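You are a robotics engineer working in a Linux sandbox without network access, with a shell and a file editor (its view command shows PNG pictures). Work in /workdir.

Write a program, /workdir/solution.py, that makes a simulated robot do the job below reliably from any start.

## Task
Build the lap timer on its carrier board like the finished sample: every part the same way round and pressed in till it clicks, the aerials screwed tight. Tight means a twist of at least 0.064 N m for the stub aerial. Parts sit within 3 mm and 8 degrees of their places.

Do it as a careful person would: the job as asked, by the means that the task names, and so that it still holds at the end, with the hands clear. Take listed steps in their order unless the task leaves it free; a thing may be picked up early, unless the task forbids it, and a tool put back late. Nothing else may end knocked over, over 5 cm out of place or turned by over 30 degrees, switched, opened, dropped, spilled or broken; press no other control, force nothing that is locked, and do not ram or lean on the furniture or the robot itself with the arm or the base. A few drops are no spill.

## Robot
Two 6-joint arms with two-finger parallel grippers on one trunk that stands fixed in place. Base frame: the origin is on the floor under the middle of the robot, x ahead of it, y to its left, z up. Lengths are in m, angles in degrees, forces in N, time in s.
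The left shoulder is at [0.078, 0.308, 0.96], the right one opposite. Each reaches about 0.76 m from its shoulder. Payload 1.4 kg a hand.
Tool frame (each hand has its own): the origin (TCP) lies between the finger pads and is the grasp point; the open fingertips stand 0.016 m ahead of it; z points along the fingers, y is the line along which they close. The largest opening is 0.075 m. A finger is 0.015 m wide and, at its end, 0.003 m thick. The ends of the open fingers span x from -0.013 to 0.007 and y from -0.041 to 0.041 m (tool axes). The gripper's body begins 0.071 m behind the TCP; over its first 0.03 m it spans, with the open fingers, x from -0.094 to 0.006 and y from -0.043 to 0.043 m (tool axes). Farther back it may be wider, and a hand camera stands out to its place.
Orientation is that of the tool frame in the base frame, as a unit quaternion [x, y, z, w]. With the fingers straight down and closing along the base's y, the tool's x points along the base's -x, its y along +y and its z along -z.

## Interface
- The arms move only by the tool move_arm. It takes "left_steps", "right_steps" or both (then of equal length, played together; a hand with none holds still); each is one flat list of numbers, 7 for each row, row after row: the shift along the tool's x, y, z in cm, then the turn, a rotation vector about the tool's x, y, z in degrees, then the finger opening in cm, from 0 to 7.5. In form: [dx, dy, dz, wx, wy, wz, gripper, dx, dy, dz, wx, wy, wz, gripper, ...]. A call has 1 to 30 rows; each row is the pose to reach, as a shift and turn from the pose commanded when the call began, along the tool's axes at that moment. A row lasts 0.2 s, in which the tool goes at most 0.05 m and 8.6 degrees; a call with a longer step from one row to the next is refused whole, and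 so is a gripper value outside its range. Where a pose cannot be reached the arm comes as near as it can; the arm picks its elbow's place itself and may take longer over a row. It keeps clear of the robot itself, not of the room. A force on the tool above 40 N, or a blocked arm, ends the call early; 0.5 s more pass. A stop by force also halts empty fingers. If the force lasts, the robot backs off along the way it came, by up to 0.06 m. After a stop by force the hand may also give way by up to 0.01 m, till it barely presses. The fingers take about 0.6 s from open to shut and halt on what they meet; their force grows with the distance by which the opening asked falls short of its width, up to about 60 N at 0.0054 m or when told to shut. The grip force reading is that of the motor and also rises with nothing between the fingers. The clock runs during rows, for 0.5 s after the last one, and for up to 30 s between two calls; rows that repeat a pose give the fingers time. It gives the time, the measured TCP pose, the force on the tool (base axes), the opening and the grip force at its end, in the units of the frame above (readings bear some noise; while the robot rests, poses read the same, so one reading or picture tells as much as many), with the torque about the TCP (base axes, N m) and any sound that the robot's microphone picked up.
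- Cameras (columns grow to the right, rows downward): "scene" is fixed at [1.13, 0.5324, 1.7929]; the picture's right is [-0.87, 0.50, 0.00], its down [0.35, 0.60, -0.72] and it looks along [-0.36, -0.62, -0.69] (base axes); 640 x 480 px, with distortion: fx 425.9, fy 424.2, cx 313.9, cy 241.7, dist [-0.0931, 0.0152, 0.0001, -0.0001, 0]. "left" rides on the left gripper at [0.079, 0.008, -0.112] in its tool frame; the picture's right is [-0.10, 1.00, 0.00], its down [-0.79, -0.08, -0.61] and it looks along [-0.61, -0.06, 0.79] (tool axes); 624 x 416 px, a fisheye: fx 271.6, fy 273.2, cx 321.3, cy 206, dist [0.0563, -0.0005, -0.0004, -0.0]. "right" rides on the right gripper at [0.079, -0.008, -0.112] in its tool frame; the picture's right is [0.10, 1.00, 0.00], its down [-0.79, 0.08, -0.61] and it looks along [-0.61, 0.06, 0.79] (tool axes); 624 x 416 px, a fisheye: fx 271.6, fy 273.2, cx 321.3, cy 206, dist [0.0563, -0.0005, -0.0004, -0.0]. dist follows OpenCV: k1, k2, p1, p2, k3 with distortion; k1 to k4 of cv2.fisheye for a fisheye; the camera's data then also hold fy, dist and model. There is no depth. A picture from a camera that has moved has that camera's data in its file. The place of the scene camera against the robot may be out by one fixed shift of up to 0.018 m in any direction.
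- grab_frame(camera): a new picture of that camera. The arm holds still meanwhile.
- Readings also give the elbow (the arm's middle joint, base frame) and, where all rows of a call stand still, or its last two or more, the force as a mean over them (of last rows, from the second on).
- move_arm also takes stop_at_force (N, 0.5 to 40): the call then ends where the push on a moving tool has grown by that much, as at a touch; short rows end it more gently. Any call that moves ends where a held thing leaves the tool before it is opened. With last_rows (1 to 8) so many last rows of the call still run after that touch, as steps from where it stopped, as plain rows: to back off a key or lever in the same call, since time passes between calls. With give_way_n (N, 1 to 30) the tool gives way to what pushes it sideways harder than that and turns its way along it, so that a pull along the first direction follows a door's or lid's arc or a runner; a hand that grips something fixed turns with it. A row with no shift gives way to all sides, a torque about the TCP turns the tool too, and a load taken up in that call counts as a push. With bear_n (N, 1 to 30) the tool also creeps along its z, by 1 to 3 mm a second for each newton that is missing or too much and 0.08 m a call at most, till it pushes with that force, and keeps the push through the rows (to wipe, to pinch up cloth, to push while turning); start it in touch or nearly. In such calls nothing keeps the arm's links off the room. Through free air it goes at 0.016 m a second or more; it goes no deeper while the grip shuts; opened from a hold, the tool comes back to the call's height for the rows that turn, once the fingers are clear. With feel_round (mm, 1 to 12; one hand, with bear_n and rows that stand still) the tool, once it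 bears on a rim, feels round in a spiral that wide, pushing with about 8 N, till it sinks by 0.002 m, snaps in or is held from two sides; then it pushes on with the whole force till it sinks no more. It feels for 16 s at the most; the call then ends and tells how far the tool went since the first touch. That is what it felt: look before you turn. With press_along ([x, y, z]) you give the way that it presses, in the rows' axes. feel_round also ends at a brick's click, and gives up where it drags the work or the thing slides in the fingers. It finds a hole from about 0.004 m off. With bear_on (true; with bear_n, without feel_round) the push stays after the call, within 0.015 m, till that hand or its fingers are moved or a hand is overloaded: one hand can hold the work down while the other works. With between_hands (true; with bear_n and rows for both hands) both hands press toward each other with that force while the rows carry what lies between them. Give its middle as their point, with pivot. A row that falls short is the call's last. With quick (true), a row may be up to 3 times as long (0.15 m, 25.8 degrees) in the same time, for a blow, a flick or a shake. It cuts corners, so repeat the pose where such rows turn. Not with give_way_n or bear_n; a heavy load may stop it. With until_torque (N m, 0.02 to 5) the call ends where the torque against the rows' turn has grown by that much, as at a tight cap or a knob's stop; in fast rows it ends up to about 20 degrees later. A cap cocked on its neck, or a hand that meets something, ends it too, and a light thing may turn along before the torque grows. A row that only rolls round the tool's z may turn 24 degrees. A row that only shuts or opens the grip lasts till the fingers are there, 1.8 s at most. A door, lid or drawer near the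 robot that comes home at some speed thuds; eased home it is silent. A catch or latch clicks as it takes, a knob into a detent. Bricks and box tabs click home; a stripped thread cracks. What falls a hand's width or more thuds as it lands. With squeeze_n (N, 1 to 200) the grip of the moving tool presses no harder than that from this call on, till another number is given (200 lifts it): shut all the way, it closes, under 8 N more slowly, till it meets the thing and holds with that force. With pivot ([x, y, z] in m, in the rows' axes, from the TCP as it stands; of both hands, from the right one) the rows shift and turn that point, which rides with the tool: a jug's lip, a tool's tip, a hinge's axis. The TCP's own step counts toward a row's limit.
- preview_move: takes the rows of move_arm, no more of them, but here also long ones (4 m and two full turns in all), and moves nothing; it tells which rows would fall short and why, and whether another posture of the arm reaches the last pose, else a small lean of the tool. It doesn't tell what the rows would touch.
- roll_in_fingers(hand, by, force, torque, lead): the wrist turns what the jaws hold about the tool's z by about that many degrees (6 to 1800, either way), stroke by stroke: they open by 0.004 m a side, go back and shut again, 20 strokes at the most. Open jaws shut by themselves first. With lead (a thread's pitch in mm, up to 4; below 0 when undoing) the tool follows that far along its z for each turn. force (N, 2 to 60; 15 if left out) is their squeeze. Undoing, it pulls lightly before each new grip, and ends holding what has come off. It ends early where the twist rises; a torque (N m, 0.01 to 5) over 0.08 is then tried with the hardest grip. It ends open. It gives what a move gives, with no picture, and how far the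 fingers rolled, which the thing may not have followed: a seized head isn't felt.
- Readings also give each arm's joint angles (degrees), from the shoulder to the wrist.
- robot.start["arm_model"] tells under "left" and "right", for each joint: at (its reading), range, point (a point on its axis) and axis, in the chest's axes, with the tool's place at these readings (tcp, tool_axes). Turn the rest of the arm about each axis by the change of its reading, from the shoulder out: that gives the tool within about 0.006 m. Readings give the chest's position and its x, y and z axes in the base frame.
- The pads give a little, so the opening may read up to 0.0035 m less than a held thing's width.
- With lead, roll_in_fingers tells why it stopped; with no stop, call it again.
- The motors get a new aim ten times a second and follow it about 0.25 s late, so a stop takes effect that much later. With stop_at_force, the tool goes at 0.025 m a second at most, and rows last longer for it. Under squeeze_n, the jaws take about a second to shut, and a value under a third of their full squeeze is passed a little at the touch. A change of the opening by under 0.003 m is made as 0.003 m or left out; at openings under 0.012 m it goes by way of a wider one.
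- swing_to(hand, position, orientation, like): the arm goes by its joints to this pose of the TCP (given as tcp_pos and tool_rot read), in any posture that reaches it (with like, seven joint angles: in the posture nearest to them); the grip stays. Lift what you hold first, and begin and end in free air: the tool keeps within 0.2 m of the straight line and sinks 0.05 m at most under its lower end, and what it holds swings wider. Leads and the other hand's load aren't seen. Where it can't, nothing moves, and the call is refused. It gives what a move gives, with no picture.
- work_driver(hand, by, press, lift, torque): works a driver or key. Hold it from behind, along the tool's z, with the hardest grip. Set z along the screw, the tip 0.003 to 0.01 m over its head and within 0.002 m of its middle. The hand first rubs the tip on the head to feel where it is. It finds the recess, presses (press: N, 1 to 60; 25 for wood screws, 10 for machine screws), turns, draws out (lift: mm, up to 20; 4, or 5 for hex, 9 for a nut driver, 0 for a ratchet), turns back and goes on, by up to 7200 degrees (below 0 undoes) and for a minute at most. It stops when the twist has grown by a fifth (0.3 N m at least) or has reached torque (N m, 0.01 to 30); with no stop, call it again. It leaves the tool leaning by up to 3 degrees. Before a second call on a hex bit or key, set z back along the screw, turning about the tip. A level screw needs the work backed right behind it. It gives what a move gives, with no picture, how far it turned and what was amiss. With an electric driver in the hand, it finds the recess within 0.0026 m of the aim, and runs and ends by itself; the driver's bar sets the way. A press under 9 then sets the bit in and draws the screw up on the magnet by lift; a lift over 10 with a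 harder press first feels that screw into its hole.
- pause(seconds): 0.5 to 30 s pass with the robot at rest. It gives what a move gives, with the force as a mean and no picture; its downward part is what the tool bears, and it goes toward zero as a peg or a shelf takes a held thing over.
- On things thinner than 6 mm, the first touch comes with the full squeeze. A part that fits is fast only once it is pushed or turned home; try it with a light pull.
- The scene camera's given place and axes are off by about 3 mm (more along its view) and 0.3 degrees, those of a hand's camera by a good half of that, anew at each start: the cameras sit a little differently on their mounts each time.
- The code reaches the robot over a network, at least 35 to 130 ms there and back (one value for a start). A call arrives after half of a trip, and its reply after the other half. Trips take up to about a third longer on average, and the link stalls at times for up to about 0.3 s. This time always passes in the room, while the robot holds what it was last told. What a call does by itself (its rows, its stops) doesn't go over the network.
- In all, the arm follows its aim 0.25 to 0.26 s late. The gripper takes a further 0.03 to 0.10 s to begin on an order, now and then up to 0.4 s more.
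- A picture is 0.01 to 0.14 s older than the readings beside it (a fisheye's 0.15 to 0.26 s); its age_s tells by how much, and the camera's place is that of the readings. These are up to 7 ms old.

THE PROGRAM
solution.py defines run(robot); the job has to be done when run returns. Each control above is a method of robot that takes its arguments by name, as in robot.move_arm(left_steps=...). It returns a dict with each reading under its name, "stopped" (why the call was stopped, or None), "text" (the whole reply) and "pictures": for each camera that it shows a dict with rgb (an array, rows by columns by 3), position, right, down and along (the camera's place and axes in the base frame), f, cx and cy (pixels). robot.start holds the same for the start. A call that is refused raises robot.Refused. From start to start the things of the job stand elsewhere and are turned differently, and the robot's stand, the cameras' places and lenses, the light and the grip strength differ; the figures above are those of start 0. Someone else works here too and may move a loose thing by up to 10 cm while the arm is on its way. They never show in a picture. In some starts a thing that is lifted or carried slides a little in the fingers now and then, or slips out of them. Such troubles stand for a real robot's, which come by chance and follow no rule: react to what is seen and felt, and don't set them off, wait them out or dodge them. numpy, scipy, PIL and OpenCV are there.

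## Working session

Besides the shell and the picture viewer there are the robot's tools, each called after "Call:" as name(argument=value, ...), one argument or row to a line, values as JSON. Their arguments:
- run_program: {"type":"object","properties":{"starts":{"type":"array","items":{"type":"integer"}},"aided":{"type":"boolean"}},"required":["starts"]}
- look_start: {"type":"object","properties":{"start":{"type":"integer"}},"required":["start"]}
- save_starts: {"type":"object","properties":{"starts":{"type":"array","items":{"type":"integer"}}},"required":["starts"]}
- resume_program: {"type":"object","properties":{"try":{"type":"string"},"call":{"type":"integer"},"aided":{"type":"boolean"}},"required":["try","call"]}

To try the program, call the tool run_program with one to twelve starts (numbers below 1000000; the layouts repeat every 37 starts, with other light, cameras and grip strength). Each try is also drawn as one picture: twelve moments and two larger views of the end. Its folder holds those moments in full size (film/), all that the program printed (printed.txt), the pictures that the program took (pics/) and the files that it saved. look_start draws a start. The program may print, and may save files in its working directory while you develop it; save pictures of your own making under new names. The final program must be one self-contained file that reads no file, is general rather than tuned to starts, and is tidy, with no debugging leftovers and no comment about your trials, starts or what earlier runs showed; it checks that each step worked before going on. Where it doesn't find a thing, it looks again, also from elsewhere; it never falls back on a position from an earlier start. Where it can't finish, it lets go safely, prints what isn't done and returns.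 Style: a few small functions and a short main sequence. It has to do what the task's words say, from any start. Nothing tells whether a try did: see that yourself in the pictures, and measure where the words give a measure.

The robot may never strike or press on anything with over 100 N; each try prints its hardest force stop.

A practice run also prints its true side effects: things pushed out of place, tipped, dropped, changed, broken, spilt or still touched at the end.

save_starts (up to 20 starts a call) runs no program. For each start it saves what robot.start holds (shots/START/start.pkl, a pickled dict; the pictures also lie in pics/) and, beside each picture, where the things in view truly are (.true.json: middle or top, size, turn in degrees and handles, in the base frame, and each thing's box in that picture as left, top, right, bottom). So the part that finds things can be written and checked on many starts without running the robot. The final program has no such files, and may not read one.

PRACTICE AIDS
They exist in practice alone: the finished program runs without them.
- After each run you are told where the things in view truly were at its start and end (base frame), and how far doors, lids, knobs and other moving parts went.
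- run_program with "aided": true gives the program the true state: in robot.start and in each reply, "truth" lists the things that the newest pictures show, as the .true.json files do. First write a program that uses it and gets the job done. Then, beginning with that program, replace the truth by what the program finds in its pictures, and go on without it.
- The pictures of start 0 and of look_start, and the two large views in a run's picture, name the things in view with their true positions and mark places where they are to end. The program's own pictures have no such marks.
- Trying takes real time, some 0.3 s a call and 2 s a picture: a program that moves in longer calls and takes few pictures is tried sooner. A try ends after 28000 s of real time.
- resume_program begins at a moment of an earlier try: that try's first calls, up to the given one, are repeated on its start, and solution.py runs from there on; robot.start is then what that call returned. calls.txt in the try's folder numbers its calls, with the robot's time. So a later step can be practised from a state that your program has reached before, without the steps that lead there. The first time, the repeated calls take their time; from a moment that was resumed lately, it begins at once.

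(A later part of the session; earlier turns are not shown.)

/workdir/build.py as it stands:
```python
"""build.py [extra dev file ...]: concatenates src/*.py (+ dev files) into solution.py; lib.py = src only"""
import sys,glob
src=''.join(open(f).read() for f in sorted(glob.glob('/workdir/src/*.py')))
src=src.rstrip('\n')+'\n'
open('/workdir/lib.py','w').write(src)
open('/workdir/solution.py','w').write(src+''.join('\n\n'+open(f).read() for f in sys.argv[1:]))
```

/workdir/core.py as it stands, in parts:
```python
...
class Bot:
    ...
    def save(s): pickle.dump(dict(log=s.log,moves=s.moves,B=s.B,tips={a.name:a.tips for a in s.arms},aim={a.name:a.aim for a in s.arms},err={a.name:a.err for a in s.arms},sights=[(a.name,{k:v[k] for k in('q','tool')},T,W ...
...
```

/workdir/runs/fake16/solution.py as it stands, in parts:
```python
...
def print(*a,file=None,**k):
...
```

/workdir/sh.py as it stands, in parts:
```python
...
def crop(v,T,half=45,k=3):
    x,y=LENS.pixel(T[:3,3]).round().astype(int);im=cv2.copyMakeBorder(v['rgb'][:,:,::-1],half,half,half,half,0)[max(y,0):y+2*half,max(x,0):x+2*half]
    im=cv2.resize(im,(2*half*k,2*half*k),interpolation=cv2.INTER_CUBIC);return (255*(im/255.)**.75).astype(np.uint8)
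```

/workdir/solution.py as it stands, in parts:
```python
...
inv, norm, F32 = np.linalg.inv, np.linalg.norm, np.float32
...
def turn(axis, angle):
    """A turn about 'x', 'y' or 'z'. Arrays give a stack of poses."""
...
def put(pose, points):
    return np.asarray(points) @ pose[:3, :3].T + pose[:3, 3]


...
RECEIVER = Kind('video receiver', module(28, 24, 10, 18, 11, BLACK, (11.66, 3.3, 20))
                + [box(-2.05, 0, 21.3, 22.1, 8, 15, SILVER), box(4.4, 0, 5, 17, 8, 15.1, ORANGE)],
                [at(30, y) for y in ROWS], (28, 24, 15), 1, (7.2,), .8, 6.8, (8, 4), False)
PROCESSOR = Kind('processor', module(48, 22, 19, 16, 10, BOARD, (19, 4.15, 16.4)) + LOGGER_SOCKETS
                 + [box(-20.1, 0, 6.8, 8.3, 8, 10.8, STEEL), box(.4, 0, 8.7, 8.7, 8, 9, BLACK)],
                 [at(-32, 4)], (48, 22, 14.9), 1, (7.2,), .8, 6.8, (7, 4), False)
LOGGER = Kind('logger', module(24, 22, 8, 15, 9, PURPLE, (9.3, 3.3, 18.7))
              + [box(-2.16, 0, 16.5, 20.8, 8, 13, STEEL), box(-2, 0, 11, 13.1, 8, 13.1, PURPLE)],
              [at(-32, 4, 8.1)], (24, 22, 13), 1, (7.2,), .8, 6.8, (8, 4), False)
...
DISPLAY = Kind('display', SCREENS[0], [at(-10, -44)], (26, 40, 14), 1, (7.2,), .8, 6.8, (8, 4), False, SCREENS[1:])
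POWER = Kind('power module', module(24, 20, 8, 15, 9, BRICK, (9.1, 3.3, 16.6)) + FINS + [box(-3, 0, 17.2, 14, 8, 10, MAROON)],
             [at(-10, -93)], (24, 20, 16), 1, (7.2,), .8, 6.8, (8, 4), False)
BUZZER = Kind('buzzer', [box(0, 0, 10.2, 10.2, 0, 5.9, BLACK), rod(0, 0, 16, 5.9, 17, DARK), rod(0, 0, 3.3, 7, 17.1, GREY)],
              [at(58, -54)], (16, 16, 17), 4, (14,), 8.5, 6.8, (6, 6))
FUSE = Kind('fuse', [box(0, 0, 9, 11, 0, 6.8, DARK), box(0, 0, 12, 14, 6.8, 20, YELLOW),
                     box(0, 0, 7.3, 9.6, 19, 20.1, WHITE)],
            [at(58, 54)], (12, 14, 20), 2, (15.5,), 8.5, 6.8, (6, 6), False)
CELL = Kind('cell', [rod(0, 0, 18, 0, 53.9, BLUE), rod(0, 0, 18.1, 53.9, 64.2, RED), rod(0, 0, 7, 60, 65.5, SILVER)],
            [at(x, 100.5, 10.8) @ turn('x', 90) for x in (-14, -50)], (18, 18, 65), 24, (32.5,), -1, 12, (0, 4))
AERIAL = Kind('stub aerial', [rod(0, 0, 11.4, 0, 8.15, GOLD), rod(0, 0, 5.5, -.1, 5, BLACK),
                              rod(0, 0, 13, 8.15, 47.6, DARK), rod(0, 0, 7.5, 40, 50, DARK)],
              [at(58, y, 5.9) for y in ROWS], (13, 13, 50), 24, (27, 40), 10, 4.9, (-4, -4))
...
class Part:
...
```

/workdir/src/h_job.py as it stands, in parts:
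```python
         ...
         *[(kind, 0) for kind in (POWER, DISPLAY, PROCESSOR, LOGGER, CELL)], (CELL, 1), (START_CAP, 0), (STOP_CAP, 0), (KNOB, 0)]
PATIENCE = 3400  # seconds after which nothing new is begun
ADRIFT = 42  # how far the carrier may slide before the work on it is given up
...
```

View /workdir/v/end036.png

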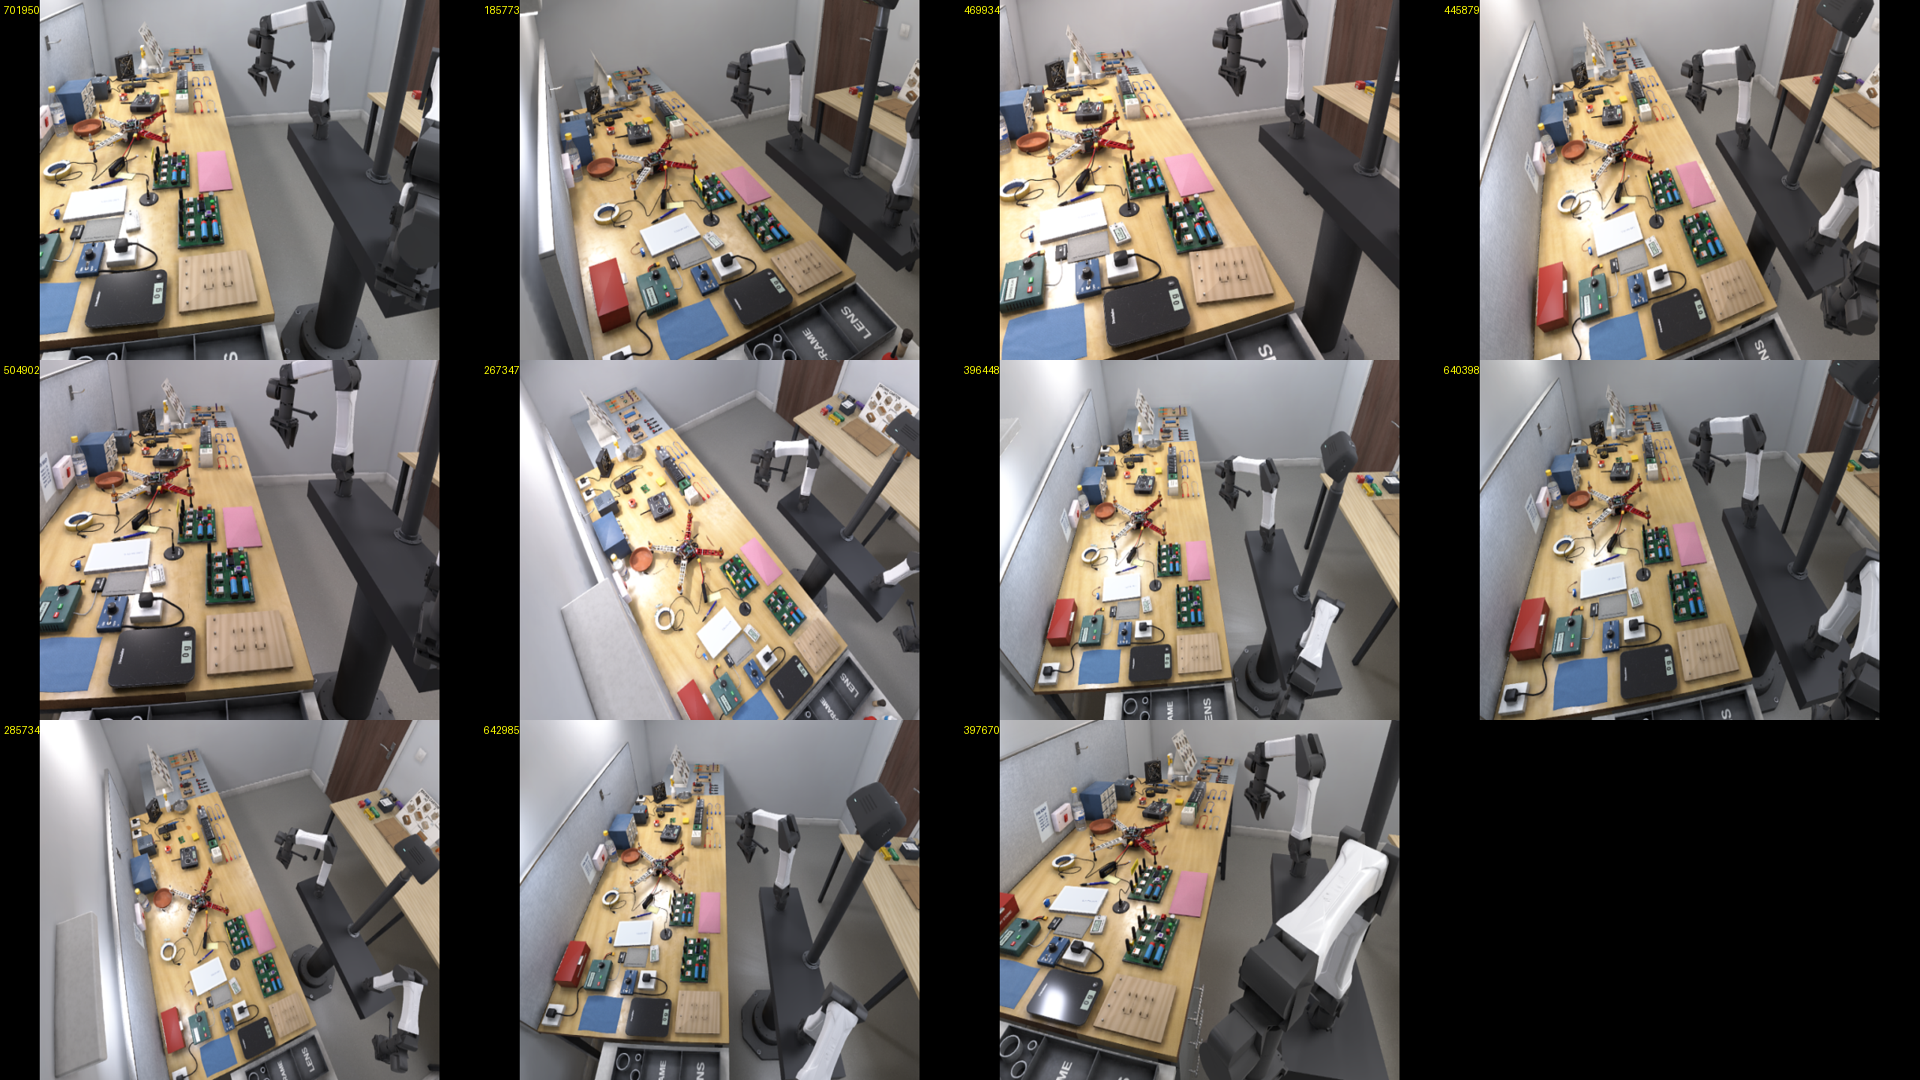

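View /workdir/v/last036.png

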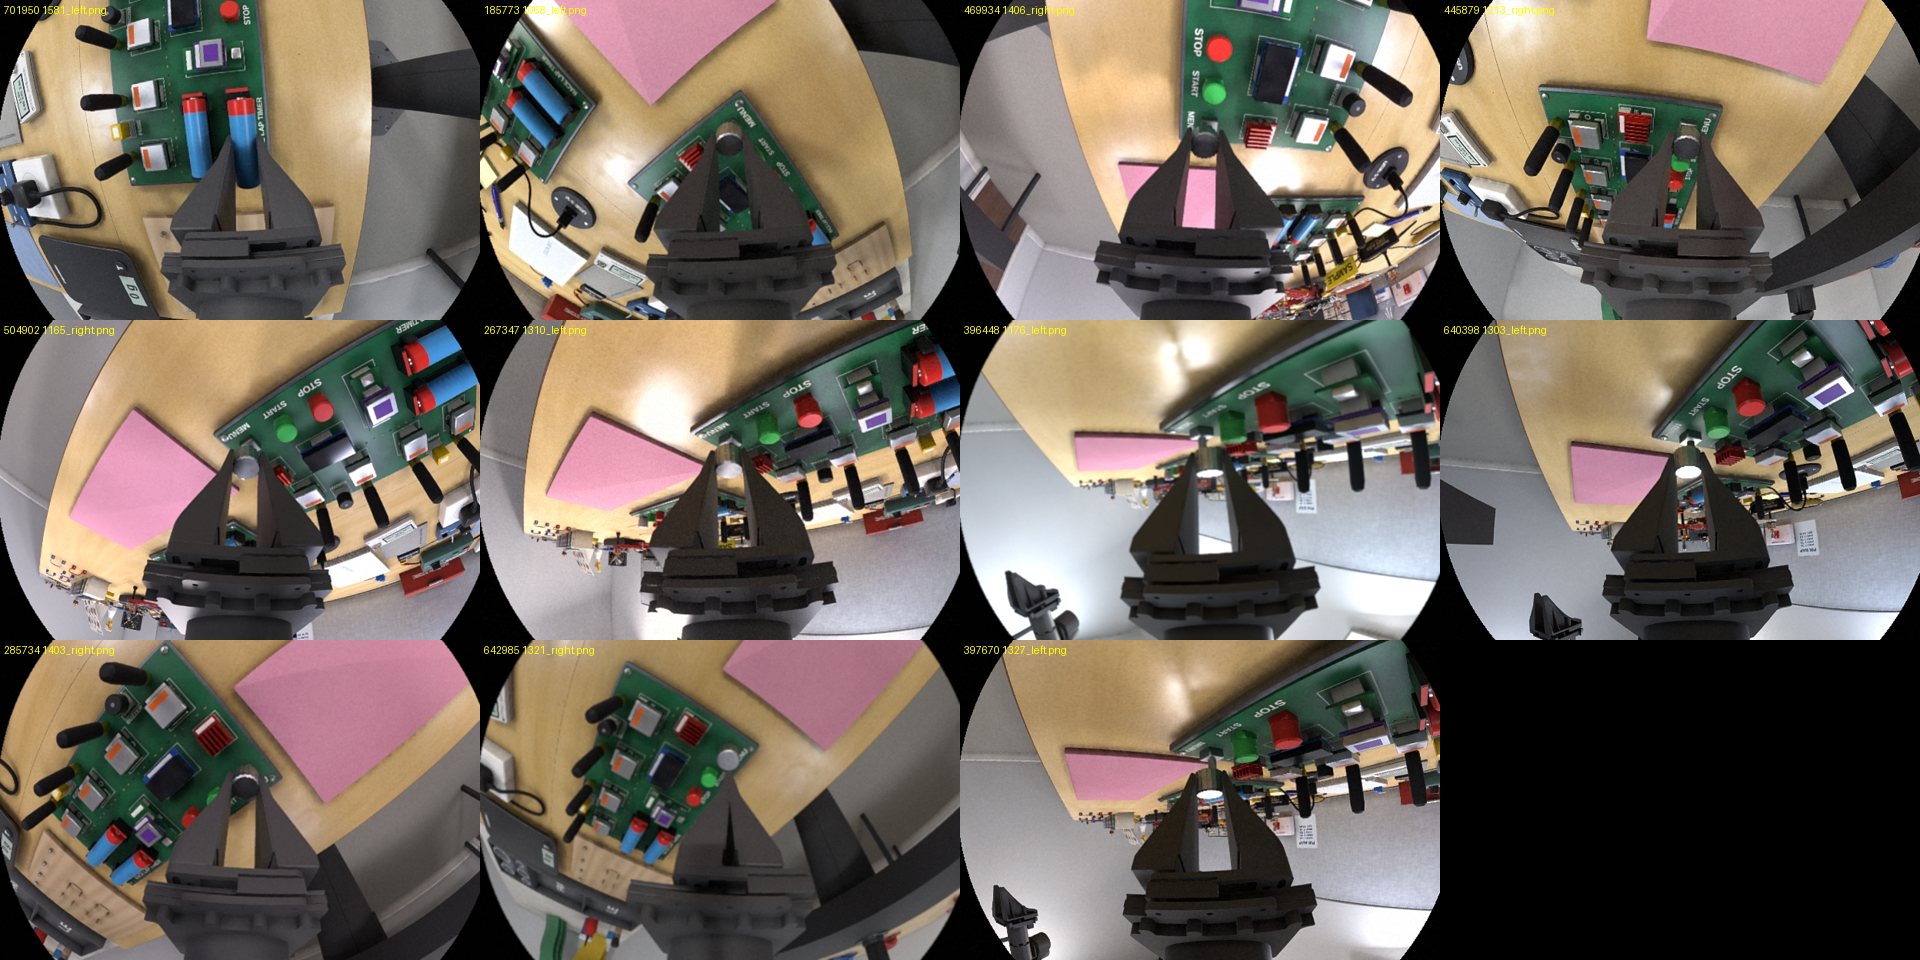

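```bash
cd /workdir; export OMP_NUM_THREADS=1 OPENBLAS_NUM_THREADS=1; python - <<'EOF'
from PIL import Image, ImageDraw
import glob,os
S=[701950,185773,469934,445879,504902,267347,396448,640398,285734,642985,397670]
C=[(200,220),(765,220),(1192,222),(1703,238),(229,575),(785,608),(1190,605),(1689,593),(263,974),(696,958),(1152,938)]
W=Image.new('RGB',(4*450,3*400))
for i,(s,(x,y)) in enumerate(zip(S,C)):
    im=Image.open(f'runs/036_start{s}/film.png').convert('RGB')
    e=Image.open(sorted(glob.glob(f'runs/036_start{s}/film/*.png'))[-1]).convert('RGB')
    u,v=(x-i%4*480)*640/480,(y-i//4*360)*400/360
    W.paste(e.crop((int(u-50),int(v-52),int(u+50),int(v+37))).resize((450,400),Image.LANCZOS),(i%4*450,i//4*400));ImageDraw.Draw(W).text((i%4*450+4,i//4*400+4),str(s),fill='yellow')
W.save('v/end036.png')
calls=[l.split() for l in open('runs/036_start587870/calls.txt')]
P=sorted(glob.glob('runs/036_start587870/pics/*.png'),key=lambda p:int(os.path.basename(p).split('_')[0]))
G=[c for c in calls if 'grab_frame' in c];off=len(P)-len(G);print(len(P),len(G))
sel=[(p,c) for p,c in zip(P[off:],G) if 2330<float(c[1])<2930];print(len(sel),[(os.path.basename(p),c[1]) for p,c in sel])
sel=sel[:30];W=Image.new('RGB',(6*320,5*213))
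for i,(p,c) in enumerate(sel):
    W.paste(Image.open(p).convert('RGB').resize((320,213)),(i%6*320,i//6*213));ImageDraw.Draw(W).text((i%6*320+4,i//6*213+4),os.path.basename(p)+' '+c[1],fill='yellow')
W.save('v/fail036.png')
EOF
cat > chk36.py <<'EOF'
from solution import *
E={701950:"R .627 .026 .779 -90,R .627 -.028 .779 -90,R .627 .08 .779 -90,R .627 -.082 .779 -90,P .565 .003 .779 -90,L .565 .003 .787 -91,D .587 -.045 .778 -90,W .587 -.094 .78 -89,B .655 -.055 .78 -180,F .655 .053 .782 90,C .583 .067 .782 -90,C .547 .067 .782 -90,A .655 -.028 .801 0,A .655 -.082 .801 0,A .655 .08 .801 0,A .655 .026 .801 0",
185773:"R .479 -.029 .779 -91,R .478 -.082 .779 -91,R .481 .079 .779 -91,R .48 .025 .779 -91,P .417 .004 .779 -91,L .417 .004 .787 -91,D .438 -.045 .778 -91,W .437 -.094 .78 -91,B .506 -.056 .78 0,F .508 .052 .781 89,C .4 .068 .782 -90,C .436 .067 .782 -91,A .507 -.029 .801 0,A .506 -.083 .801 0,A .509 .079 .801 0,A .508 .025 .801 0",
469934:"R .628 -.135 .779 -91,R .63 .028 .779 -91,R .629 -.027 .779 -91,R .628 -.081 .779 -91,P .567 -.049 .779 -91,L .567 -.049 .787 -91,D .588 -.097 .779 -91,W .587 -.146 .779 -91,B .656 -.108 .78 -92,F .657 0 .781 89,C .55 .015 .782 -91,C .586 .015 .783 -90,A .655 -.135 .801 0,A .658 .027 .801 0,A .657 -.027 .801 0,A .656 -.081 .801 0",
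445879:"R .479 .134 .779 -89,R .481 .026 .779 -89,R .482 -.028 .779 -89,R .48 .08 .779 -89,P .418 .056 .779 -89,L .418 .056 .787 -89,D .441 .008 .778 -90,W .442 -.041 .78 -89,B .509 -.001 .78 -179,F .507 .107 .781 91,C .435 .12 .782 -89,C .399 .12 .782 -89,A .508 .08 .801 0,A .509 .026 .801 0,A .51 -.028 .801 0,A .507 .134 .801 0",
504902:"R .577 .077 .779 -92,R .576 -.031 .779 -91,R .575 -.085 .779 -91,R .577 .023 .779 -90,P .514 .001 .779 -91,L .514 .001 .787 -91,D .535 -.047 .779 -90,W .535 -.096 .779 -91,B .603 -.058 .78 89,F .605 .05 .781 89,C .533 .065 .782 -91,C .497 .065 .782 -91,A .603 -.085 .801 0,A .604 -.031 .801 0,A .605 .077 .801 0,A .604 .023 .801 0",
267347:"R .575 .025 .779 -88,R .571 .133 .779 -87,R .573 .079 .779 -87,R .577 -.028 .779 -88,P .512 .054 .779 -87,L .512 .054 .787 -88,D .535 .007 .779 -88,W .538 -.042 .779 -88,B .604 0 .78 92,F .6 .107 .781 93,C .527 .119 .782 -88,C .491 .117 .782 -87,A .599 .134 .801 0,A .603 .027 .801 0,A .605 -.027 .801 0,A .601 .08 .801 0",
396448:"R .573 -.077 .779 -90,R .574 .031 .779 -91,R .573 -.131 .779 -90,R .574 -.023 .779 -91,P .512 -.045 .779 -90,L .512 -.045 .787 -90,D .533 -.094 .778 -91,W .533 -.143 .78 -90,B .601 -.104 .78 90,F .602 .004 .781 89,C .53 .018 .782 -90,C .494 .019 .782 -90,A .601 -.131 .801 0,A .602 .031 .801 0,A .602 -.023 .801 0,A .601 -.077 .801 0",
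640398:"R .48 .03 .779 -91,R .479 -.024 .779 -91,R .477 -.132 .779 -91,R .478 -.078 .779 -91,P .417 -.046 .779 -91,L .417 -.046 .787 -92,D .438 -.094 .778 -91,W .437 -.143 .78 -90,B .506 -.105 .78 180,F .507 .003 .781 88,C .399 .018 .782 -91,C .436 .018 .783 -91,A .507 -.024 .801 0,A .506 -.078 .801 0,A .508 .03 .801 0,A .505 -.132 .801 0",
285734:"R .628 -.033 .779 -92,R .629 .021 .779 -92,R .626 -.086 .779 -92,R .631 .076 .779 -91,P .567 0 .779 -92,L .567 0 .787 -92,D .587 -.048 .778 -92,W .586 -.097 .779 -92,B .655 -.06 .78 -179,F .658 .048 .781 89,C .551 .065 .782 -92,C .587 .064 .782 -91,A .659 .075 .801 0,A .657 .021 .801 0,A .654 -.087 .801 0,A .656 -.033 .801 0",
642985:"R .576 -.133 .779 -91,R .577 -.025 .779 -90,R .577 .029 .779 -90,R .576 -.079 .779 -91,P .514 -.047 .779 -90,L .514 -.047 .787 -90,D .536 -.095 .779 -91,W .535 -.144 .78 -91,B .604 -.106 .78 89,F .605 .002 .781 89,C .533 .017 .782 -91,C .497 .017 .783 -91,A .605 .029 .801 0,A .604 -.133 .801 0,A .605 -.025 .801 0,A .604 -.079 .801 0",
397670:"R .628 .072 .779 -92,R .631 .126 .779 -92,R .623 -.036 .779 -92,R .626 .018 .779 -92,P .565 .052 .779 -93,L .565 .052 .787 -93,D .585 .003 .778 -93,W .583 -.046 .779 -92,B .653 -.01 .78 177,F .657 .098 .781 87,C .586 .115 .782 -93,C .55 .116 .782 -93,A .656 .071 .801 0,A .659 .125 .801 0,A .651 -.037 .801 0,A .654 .017 .801 0"}
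K=dict(R=RECEIVER,P=PROCESSOR,L=LOGGER,D=DISPLAY,W=POWER,B=BUZZER,F=FUSE,C=CELL,A=AERIAL)
for s,t in E.items():
    rows=[r.split() for r in t.split(',')];X=np.array([[float(v)*1e3 for v in r[1:4]] for r in rows]);yaw=np.array([float(r[4]) for r in rows])
    M=[np.array([Part(K[r[0]],q).middle for q in K[r[0]].seats]) for r in rows];c=X.mean(0)-np.mean([m.mean(0) for m in M],0)
    Y=np.array([m[norm(m-(x-c),axis=1).argmin()] for m,x in zip(M,X)]);a,b=X-X.mean(0),Y-Y.mean(0)
    th=np.degrees(np.arctan2((b[:,0]*a[:,1]-b[:,1]*a[:,0]).sum(),(a[:,:2]*b[:,:2]).sum()));e=a-put(turn('z',th),b)
    dy=[(y-th+45)%90-45 for r,y in zip(rows,yaw) if r[0]!='A']
    print(s,'carrier yaw %.1f'%th,'worst mm %.1f'%norm(e,axis=1).max(),rows[norm(e,axis=1).argmax()][0],'worst deg %.1f'%np.abs(dy).max())
EOF
timeout 100 python chk36.py
```

```text
318 315
40 [('1263_left.png', '2337.8'), ('1269_left.png', '2348.8'), ('1276_left.png', '2359.4'), ('1282_left.png', '2370.1'), ('1288_left.png', '2380.4'), ('1294_left.png', '2391.1'), ('1300_left.png', '2401.5'), ('1306_left.png', '2412.0'), ('1312_left.png', '2422.8'), ('1318_left.png', '2433.4'), ('1324_left.png', '2443.7'), ('1332_left.png', '2465.2'), ('1335_left.png', '2479.4'), ('1342_left.png', '2487.2'), ('1350_left.png', '2515.0'), ('1353_left.png', '2527.8'), ('1359_left.png', '2534.9'), ('1362_left.png', '2541.8'), ('1365_left.png', '2548.5'), ('1374_left.png', '2571.3'), ('1381_left.png', '2584.4'), ('1384_left.png', '2590.7'), ('1398_left.png', '2629.5'), ('1400_left.png', '2661.9'), ('1403_right.png', '2700.3'), ('1406_right.png', '2708.9'), ('1412_right.png', '2716.1'), ('1421_left.png', '2739.2'), ('1424_left.png', '2772.2'), ('1427_right.png', '2812.0'), ('1430_right.png', '2820.6'), ('1437_right.png', '2836.8'), ('1440_right.png',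 '2846.0'), ('1448_right.png', '2864.9'), ('1451_right.png', '2876.5'), ('1457_right.png', '2889.1'), ('1459_right.png', '2894.4'), ('1461_right.png', '2900.2'), ('1464_right.png', '2907.6'), ('1472_right.png', '2923.8')]
701950 carrier yaw 0.0 worst mm 1.2 L worst deg 1.0
185773 carrier yaw -1.1 worst mm 1.3 L worst deg 1.1
469934 carrier yaw -0.8 worst mm 1.2 L worst deg 1.2
445879 carrier yaw 1.0 worst mm 1.3 L worst deg 1.0
504902 carrier yaw -0.7 worst mm 1.3 L worst deg 1.3
267347 carrier yaw 2.2 worst mm 1.3 L worst deg 0.8
396448 carrier yaw -0.4 worst mm 1.4 L worst deg 0.6
640398 carrier yaw -0.9 worst mm 1.3 L worst deg 1.1
285734 carrier yaw -1.7 worst mm 1.4 L worst deg 2.7
642985 carrier yaw -0.6 worst mm 1.2 A worst deg 0.6
397670 carrier yaw -2.5 worst mm 1.3 L worst deg 0.5
```

View /workdir/v/end036.png

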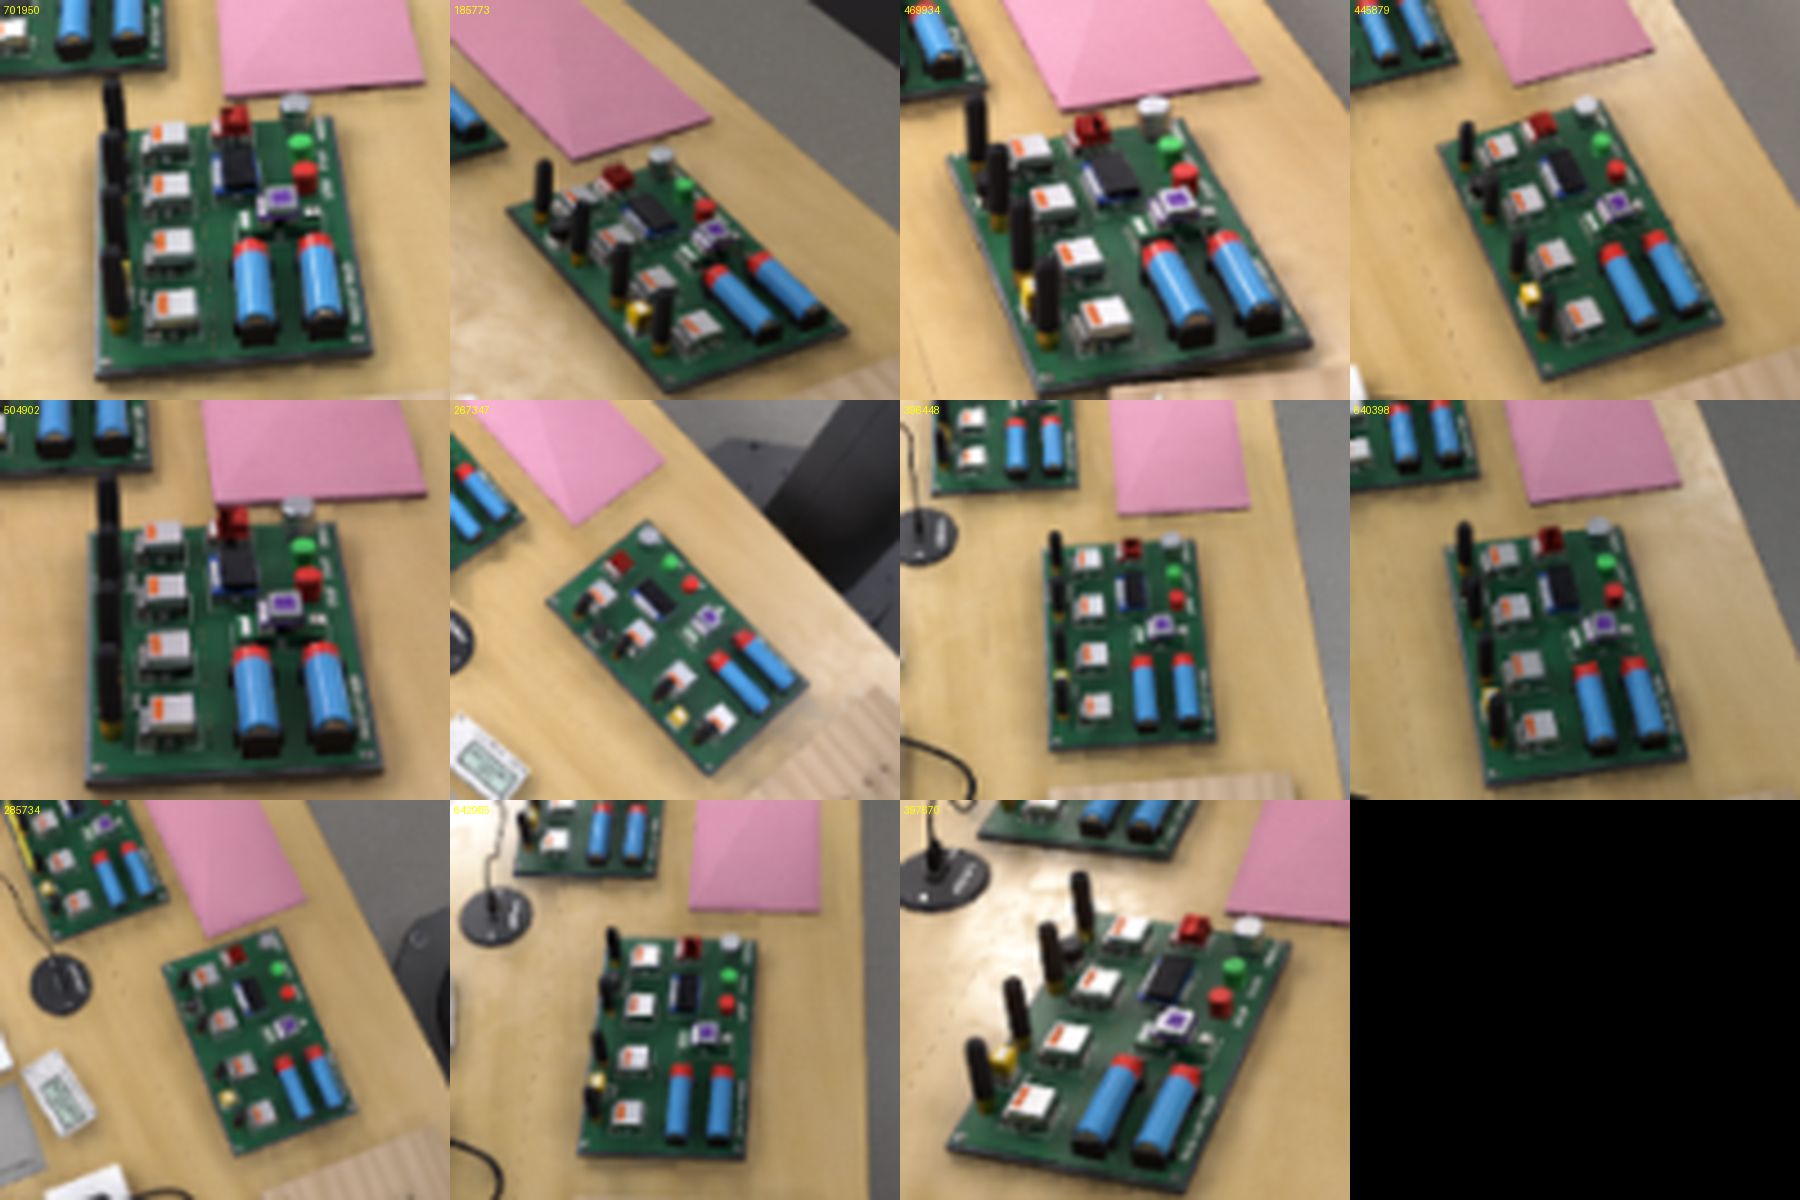

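View /workdir/v/fail036.png

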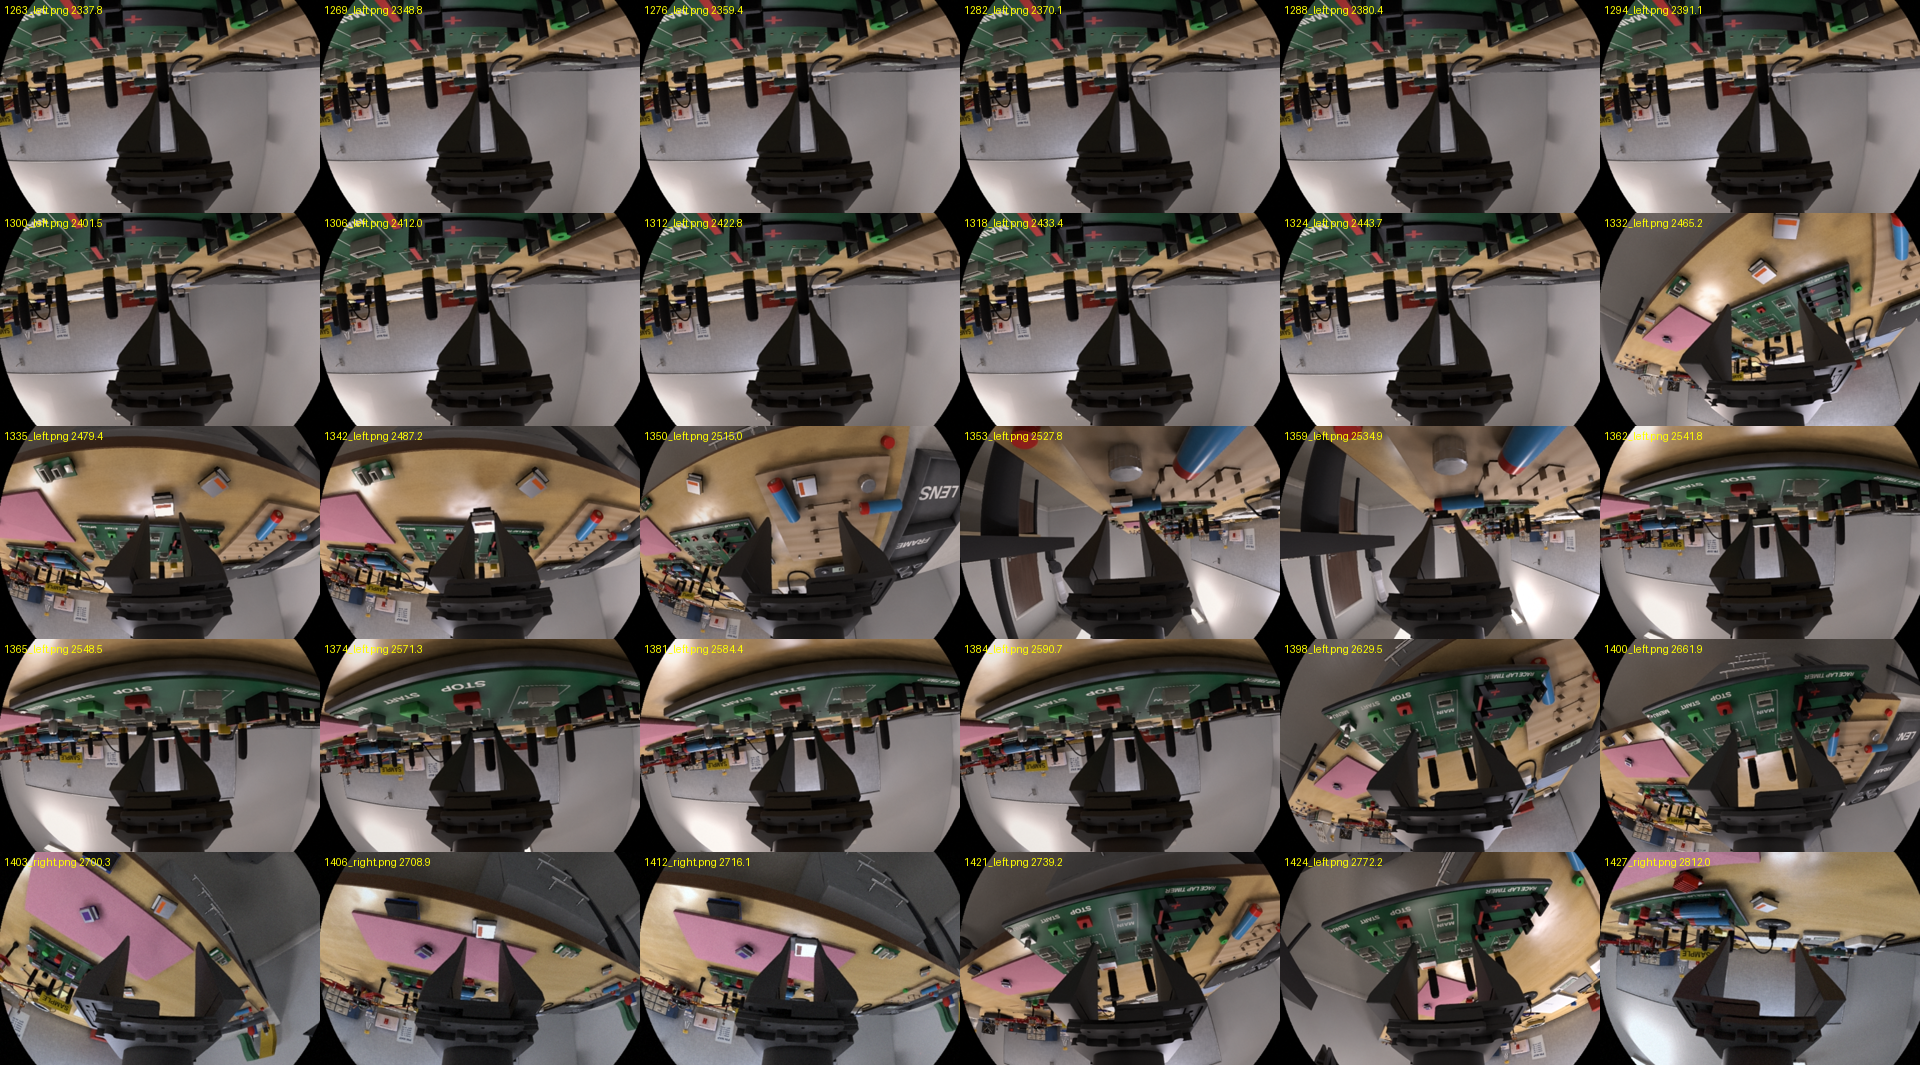

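```bash
cd /workdir; python - <<'EOF'
from PIL import Image, ImageDraw
import glob,os
S=[701950,185773,469934,445879,504902,267347,396448,640398,285734,642985,397670]
C=[(158,292),(779,287),(1181,300),(1690,301),(187,648),(804,665),(1166,663),(1668,664),(243,1030),(666,1012),(1095,1002)]
W=Image.new('RGB',(6*300,4*260))
for i,(s,(x,y)) in enumerate(zip(S,C)):
    F=sorted(glob.glob(f'runs/036_start{s}/film/*.png'));u,v=(x-i%4*480)*640/480,(y-i//4*360)*400/360
    for j,f in enumerate((F[0],F[-1])):
        k=2*i+j;e=Image.open(f).convert('RGB')
        W.paste(e.crop((int(u-22),int(v-19),int(u+23),int(v+20))).resize((300,260),Image.LANCZOS),(k%6*300,k//6*260));ImageDraw.Draw(W).text((k%6*300+4,k//6*260+4),'%d %s'%(s,('start','end')[j]),fill='yellow')
W.save('v/scale036.png')
s=285734;calls=[l.split() for l in open(f'runs/036_start{s}/calls.txt')]
P=sorted(glob.glob(f'runs/036_start{s}/pics/*.png'),key=lambda p:int(os.path.basename(p).split('_')[0]))
W=Image.new('RGB',(1248,832));W.paste(Image.open(P[-1]).convert('RGB').crop((0,208,312,416)).resize((1248,832),Image.LANCZOS));W.save('v/m.png')
EOF
```

```text
(no output)
```

View /workdir/v/scale036.png

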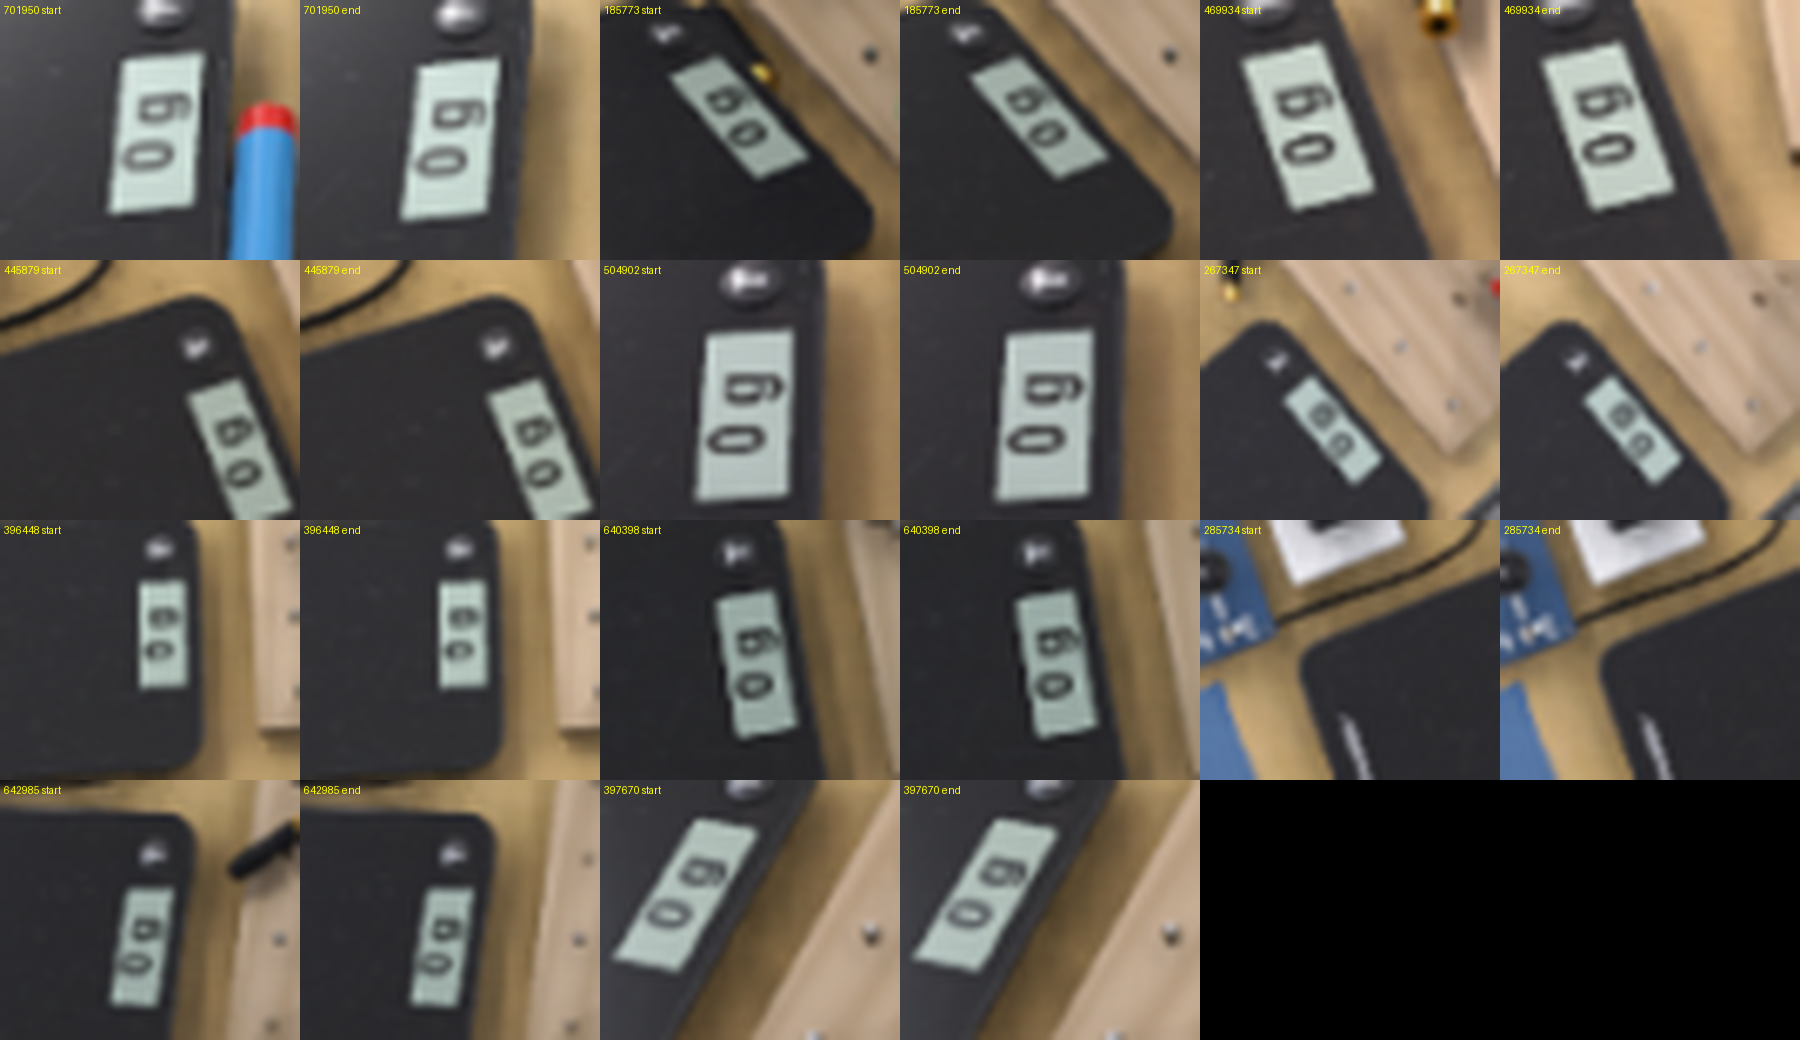

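View /workdir/v/m.png

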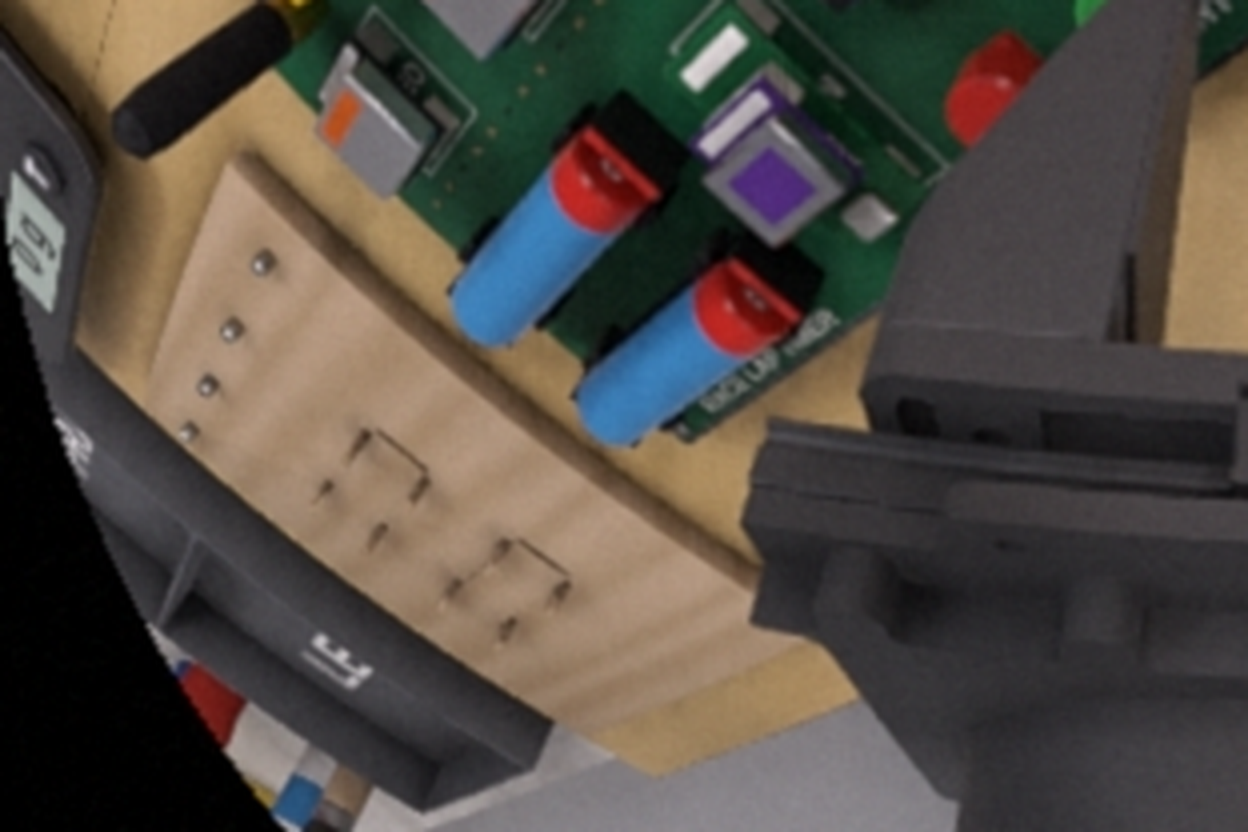

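```bash
cd /workdir; export OMP_NUM_THREADS=1 OPENBLAS_NUM_THREADS=1; sed -i 's/^PATIENCE = 3400/PATIENCE = 6500/' src/h_job.py; python build.py; diff solution.py runs/036_start701950/solution.py; mkdir -p /tmp/alone && cp solution.py /tmp/alone/ && cd /tmp/alone && python -c "import solution; print('imports alone', solution.PATIENCE, callable(solution.run))"; grep -nEi "open\(|pickle|truth|debug|trial|todo:|start [0-9]|layout|batch" solution.py
```

```text
1968c1968
< PATIENCE = 6500  # seconds after which nothing new is begun
---
> PATIENCE = 3400  # seconds after which nothing new is begun
imports alone 6500 True
```

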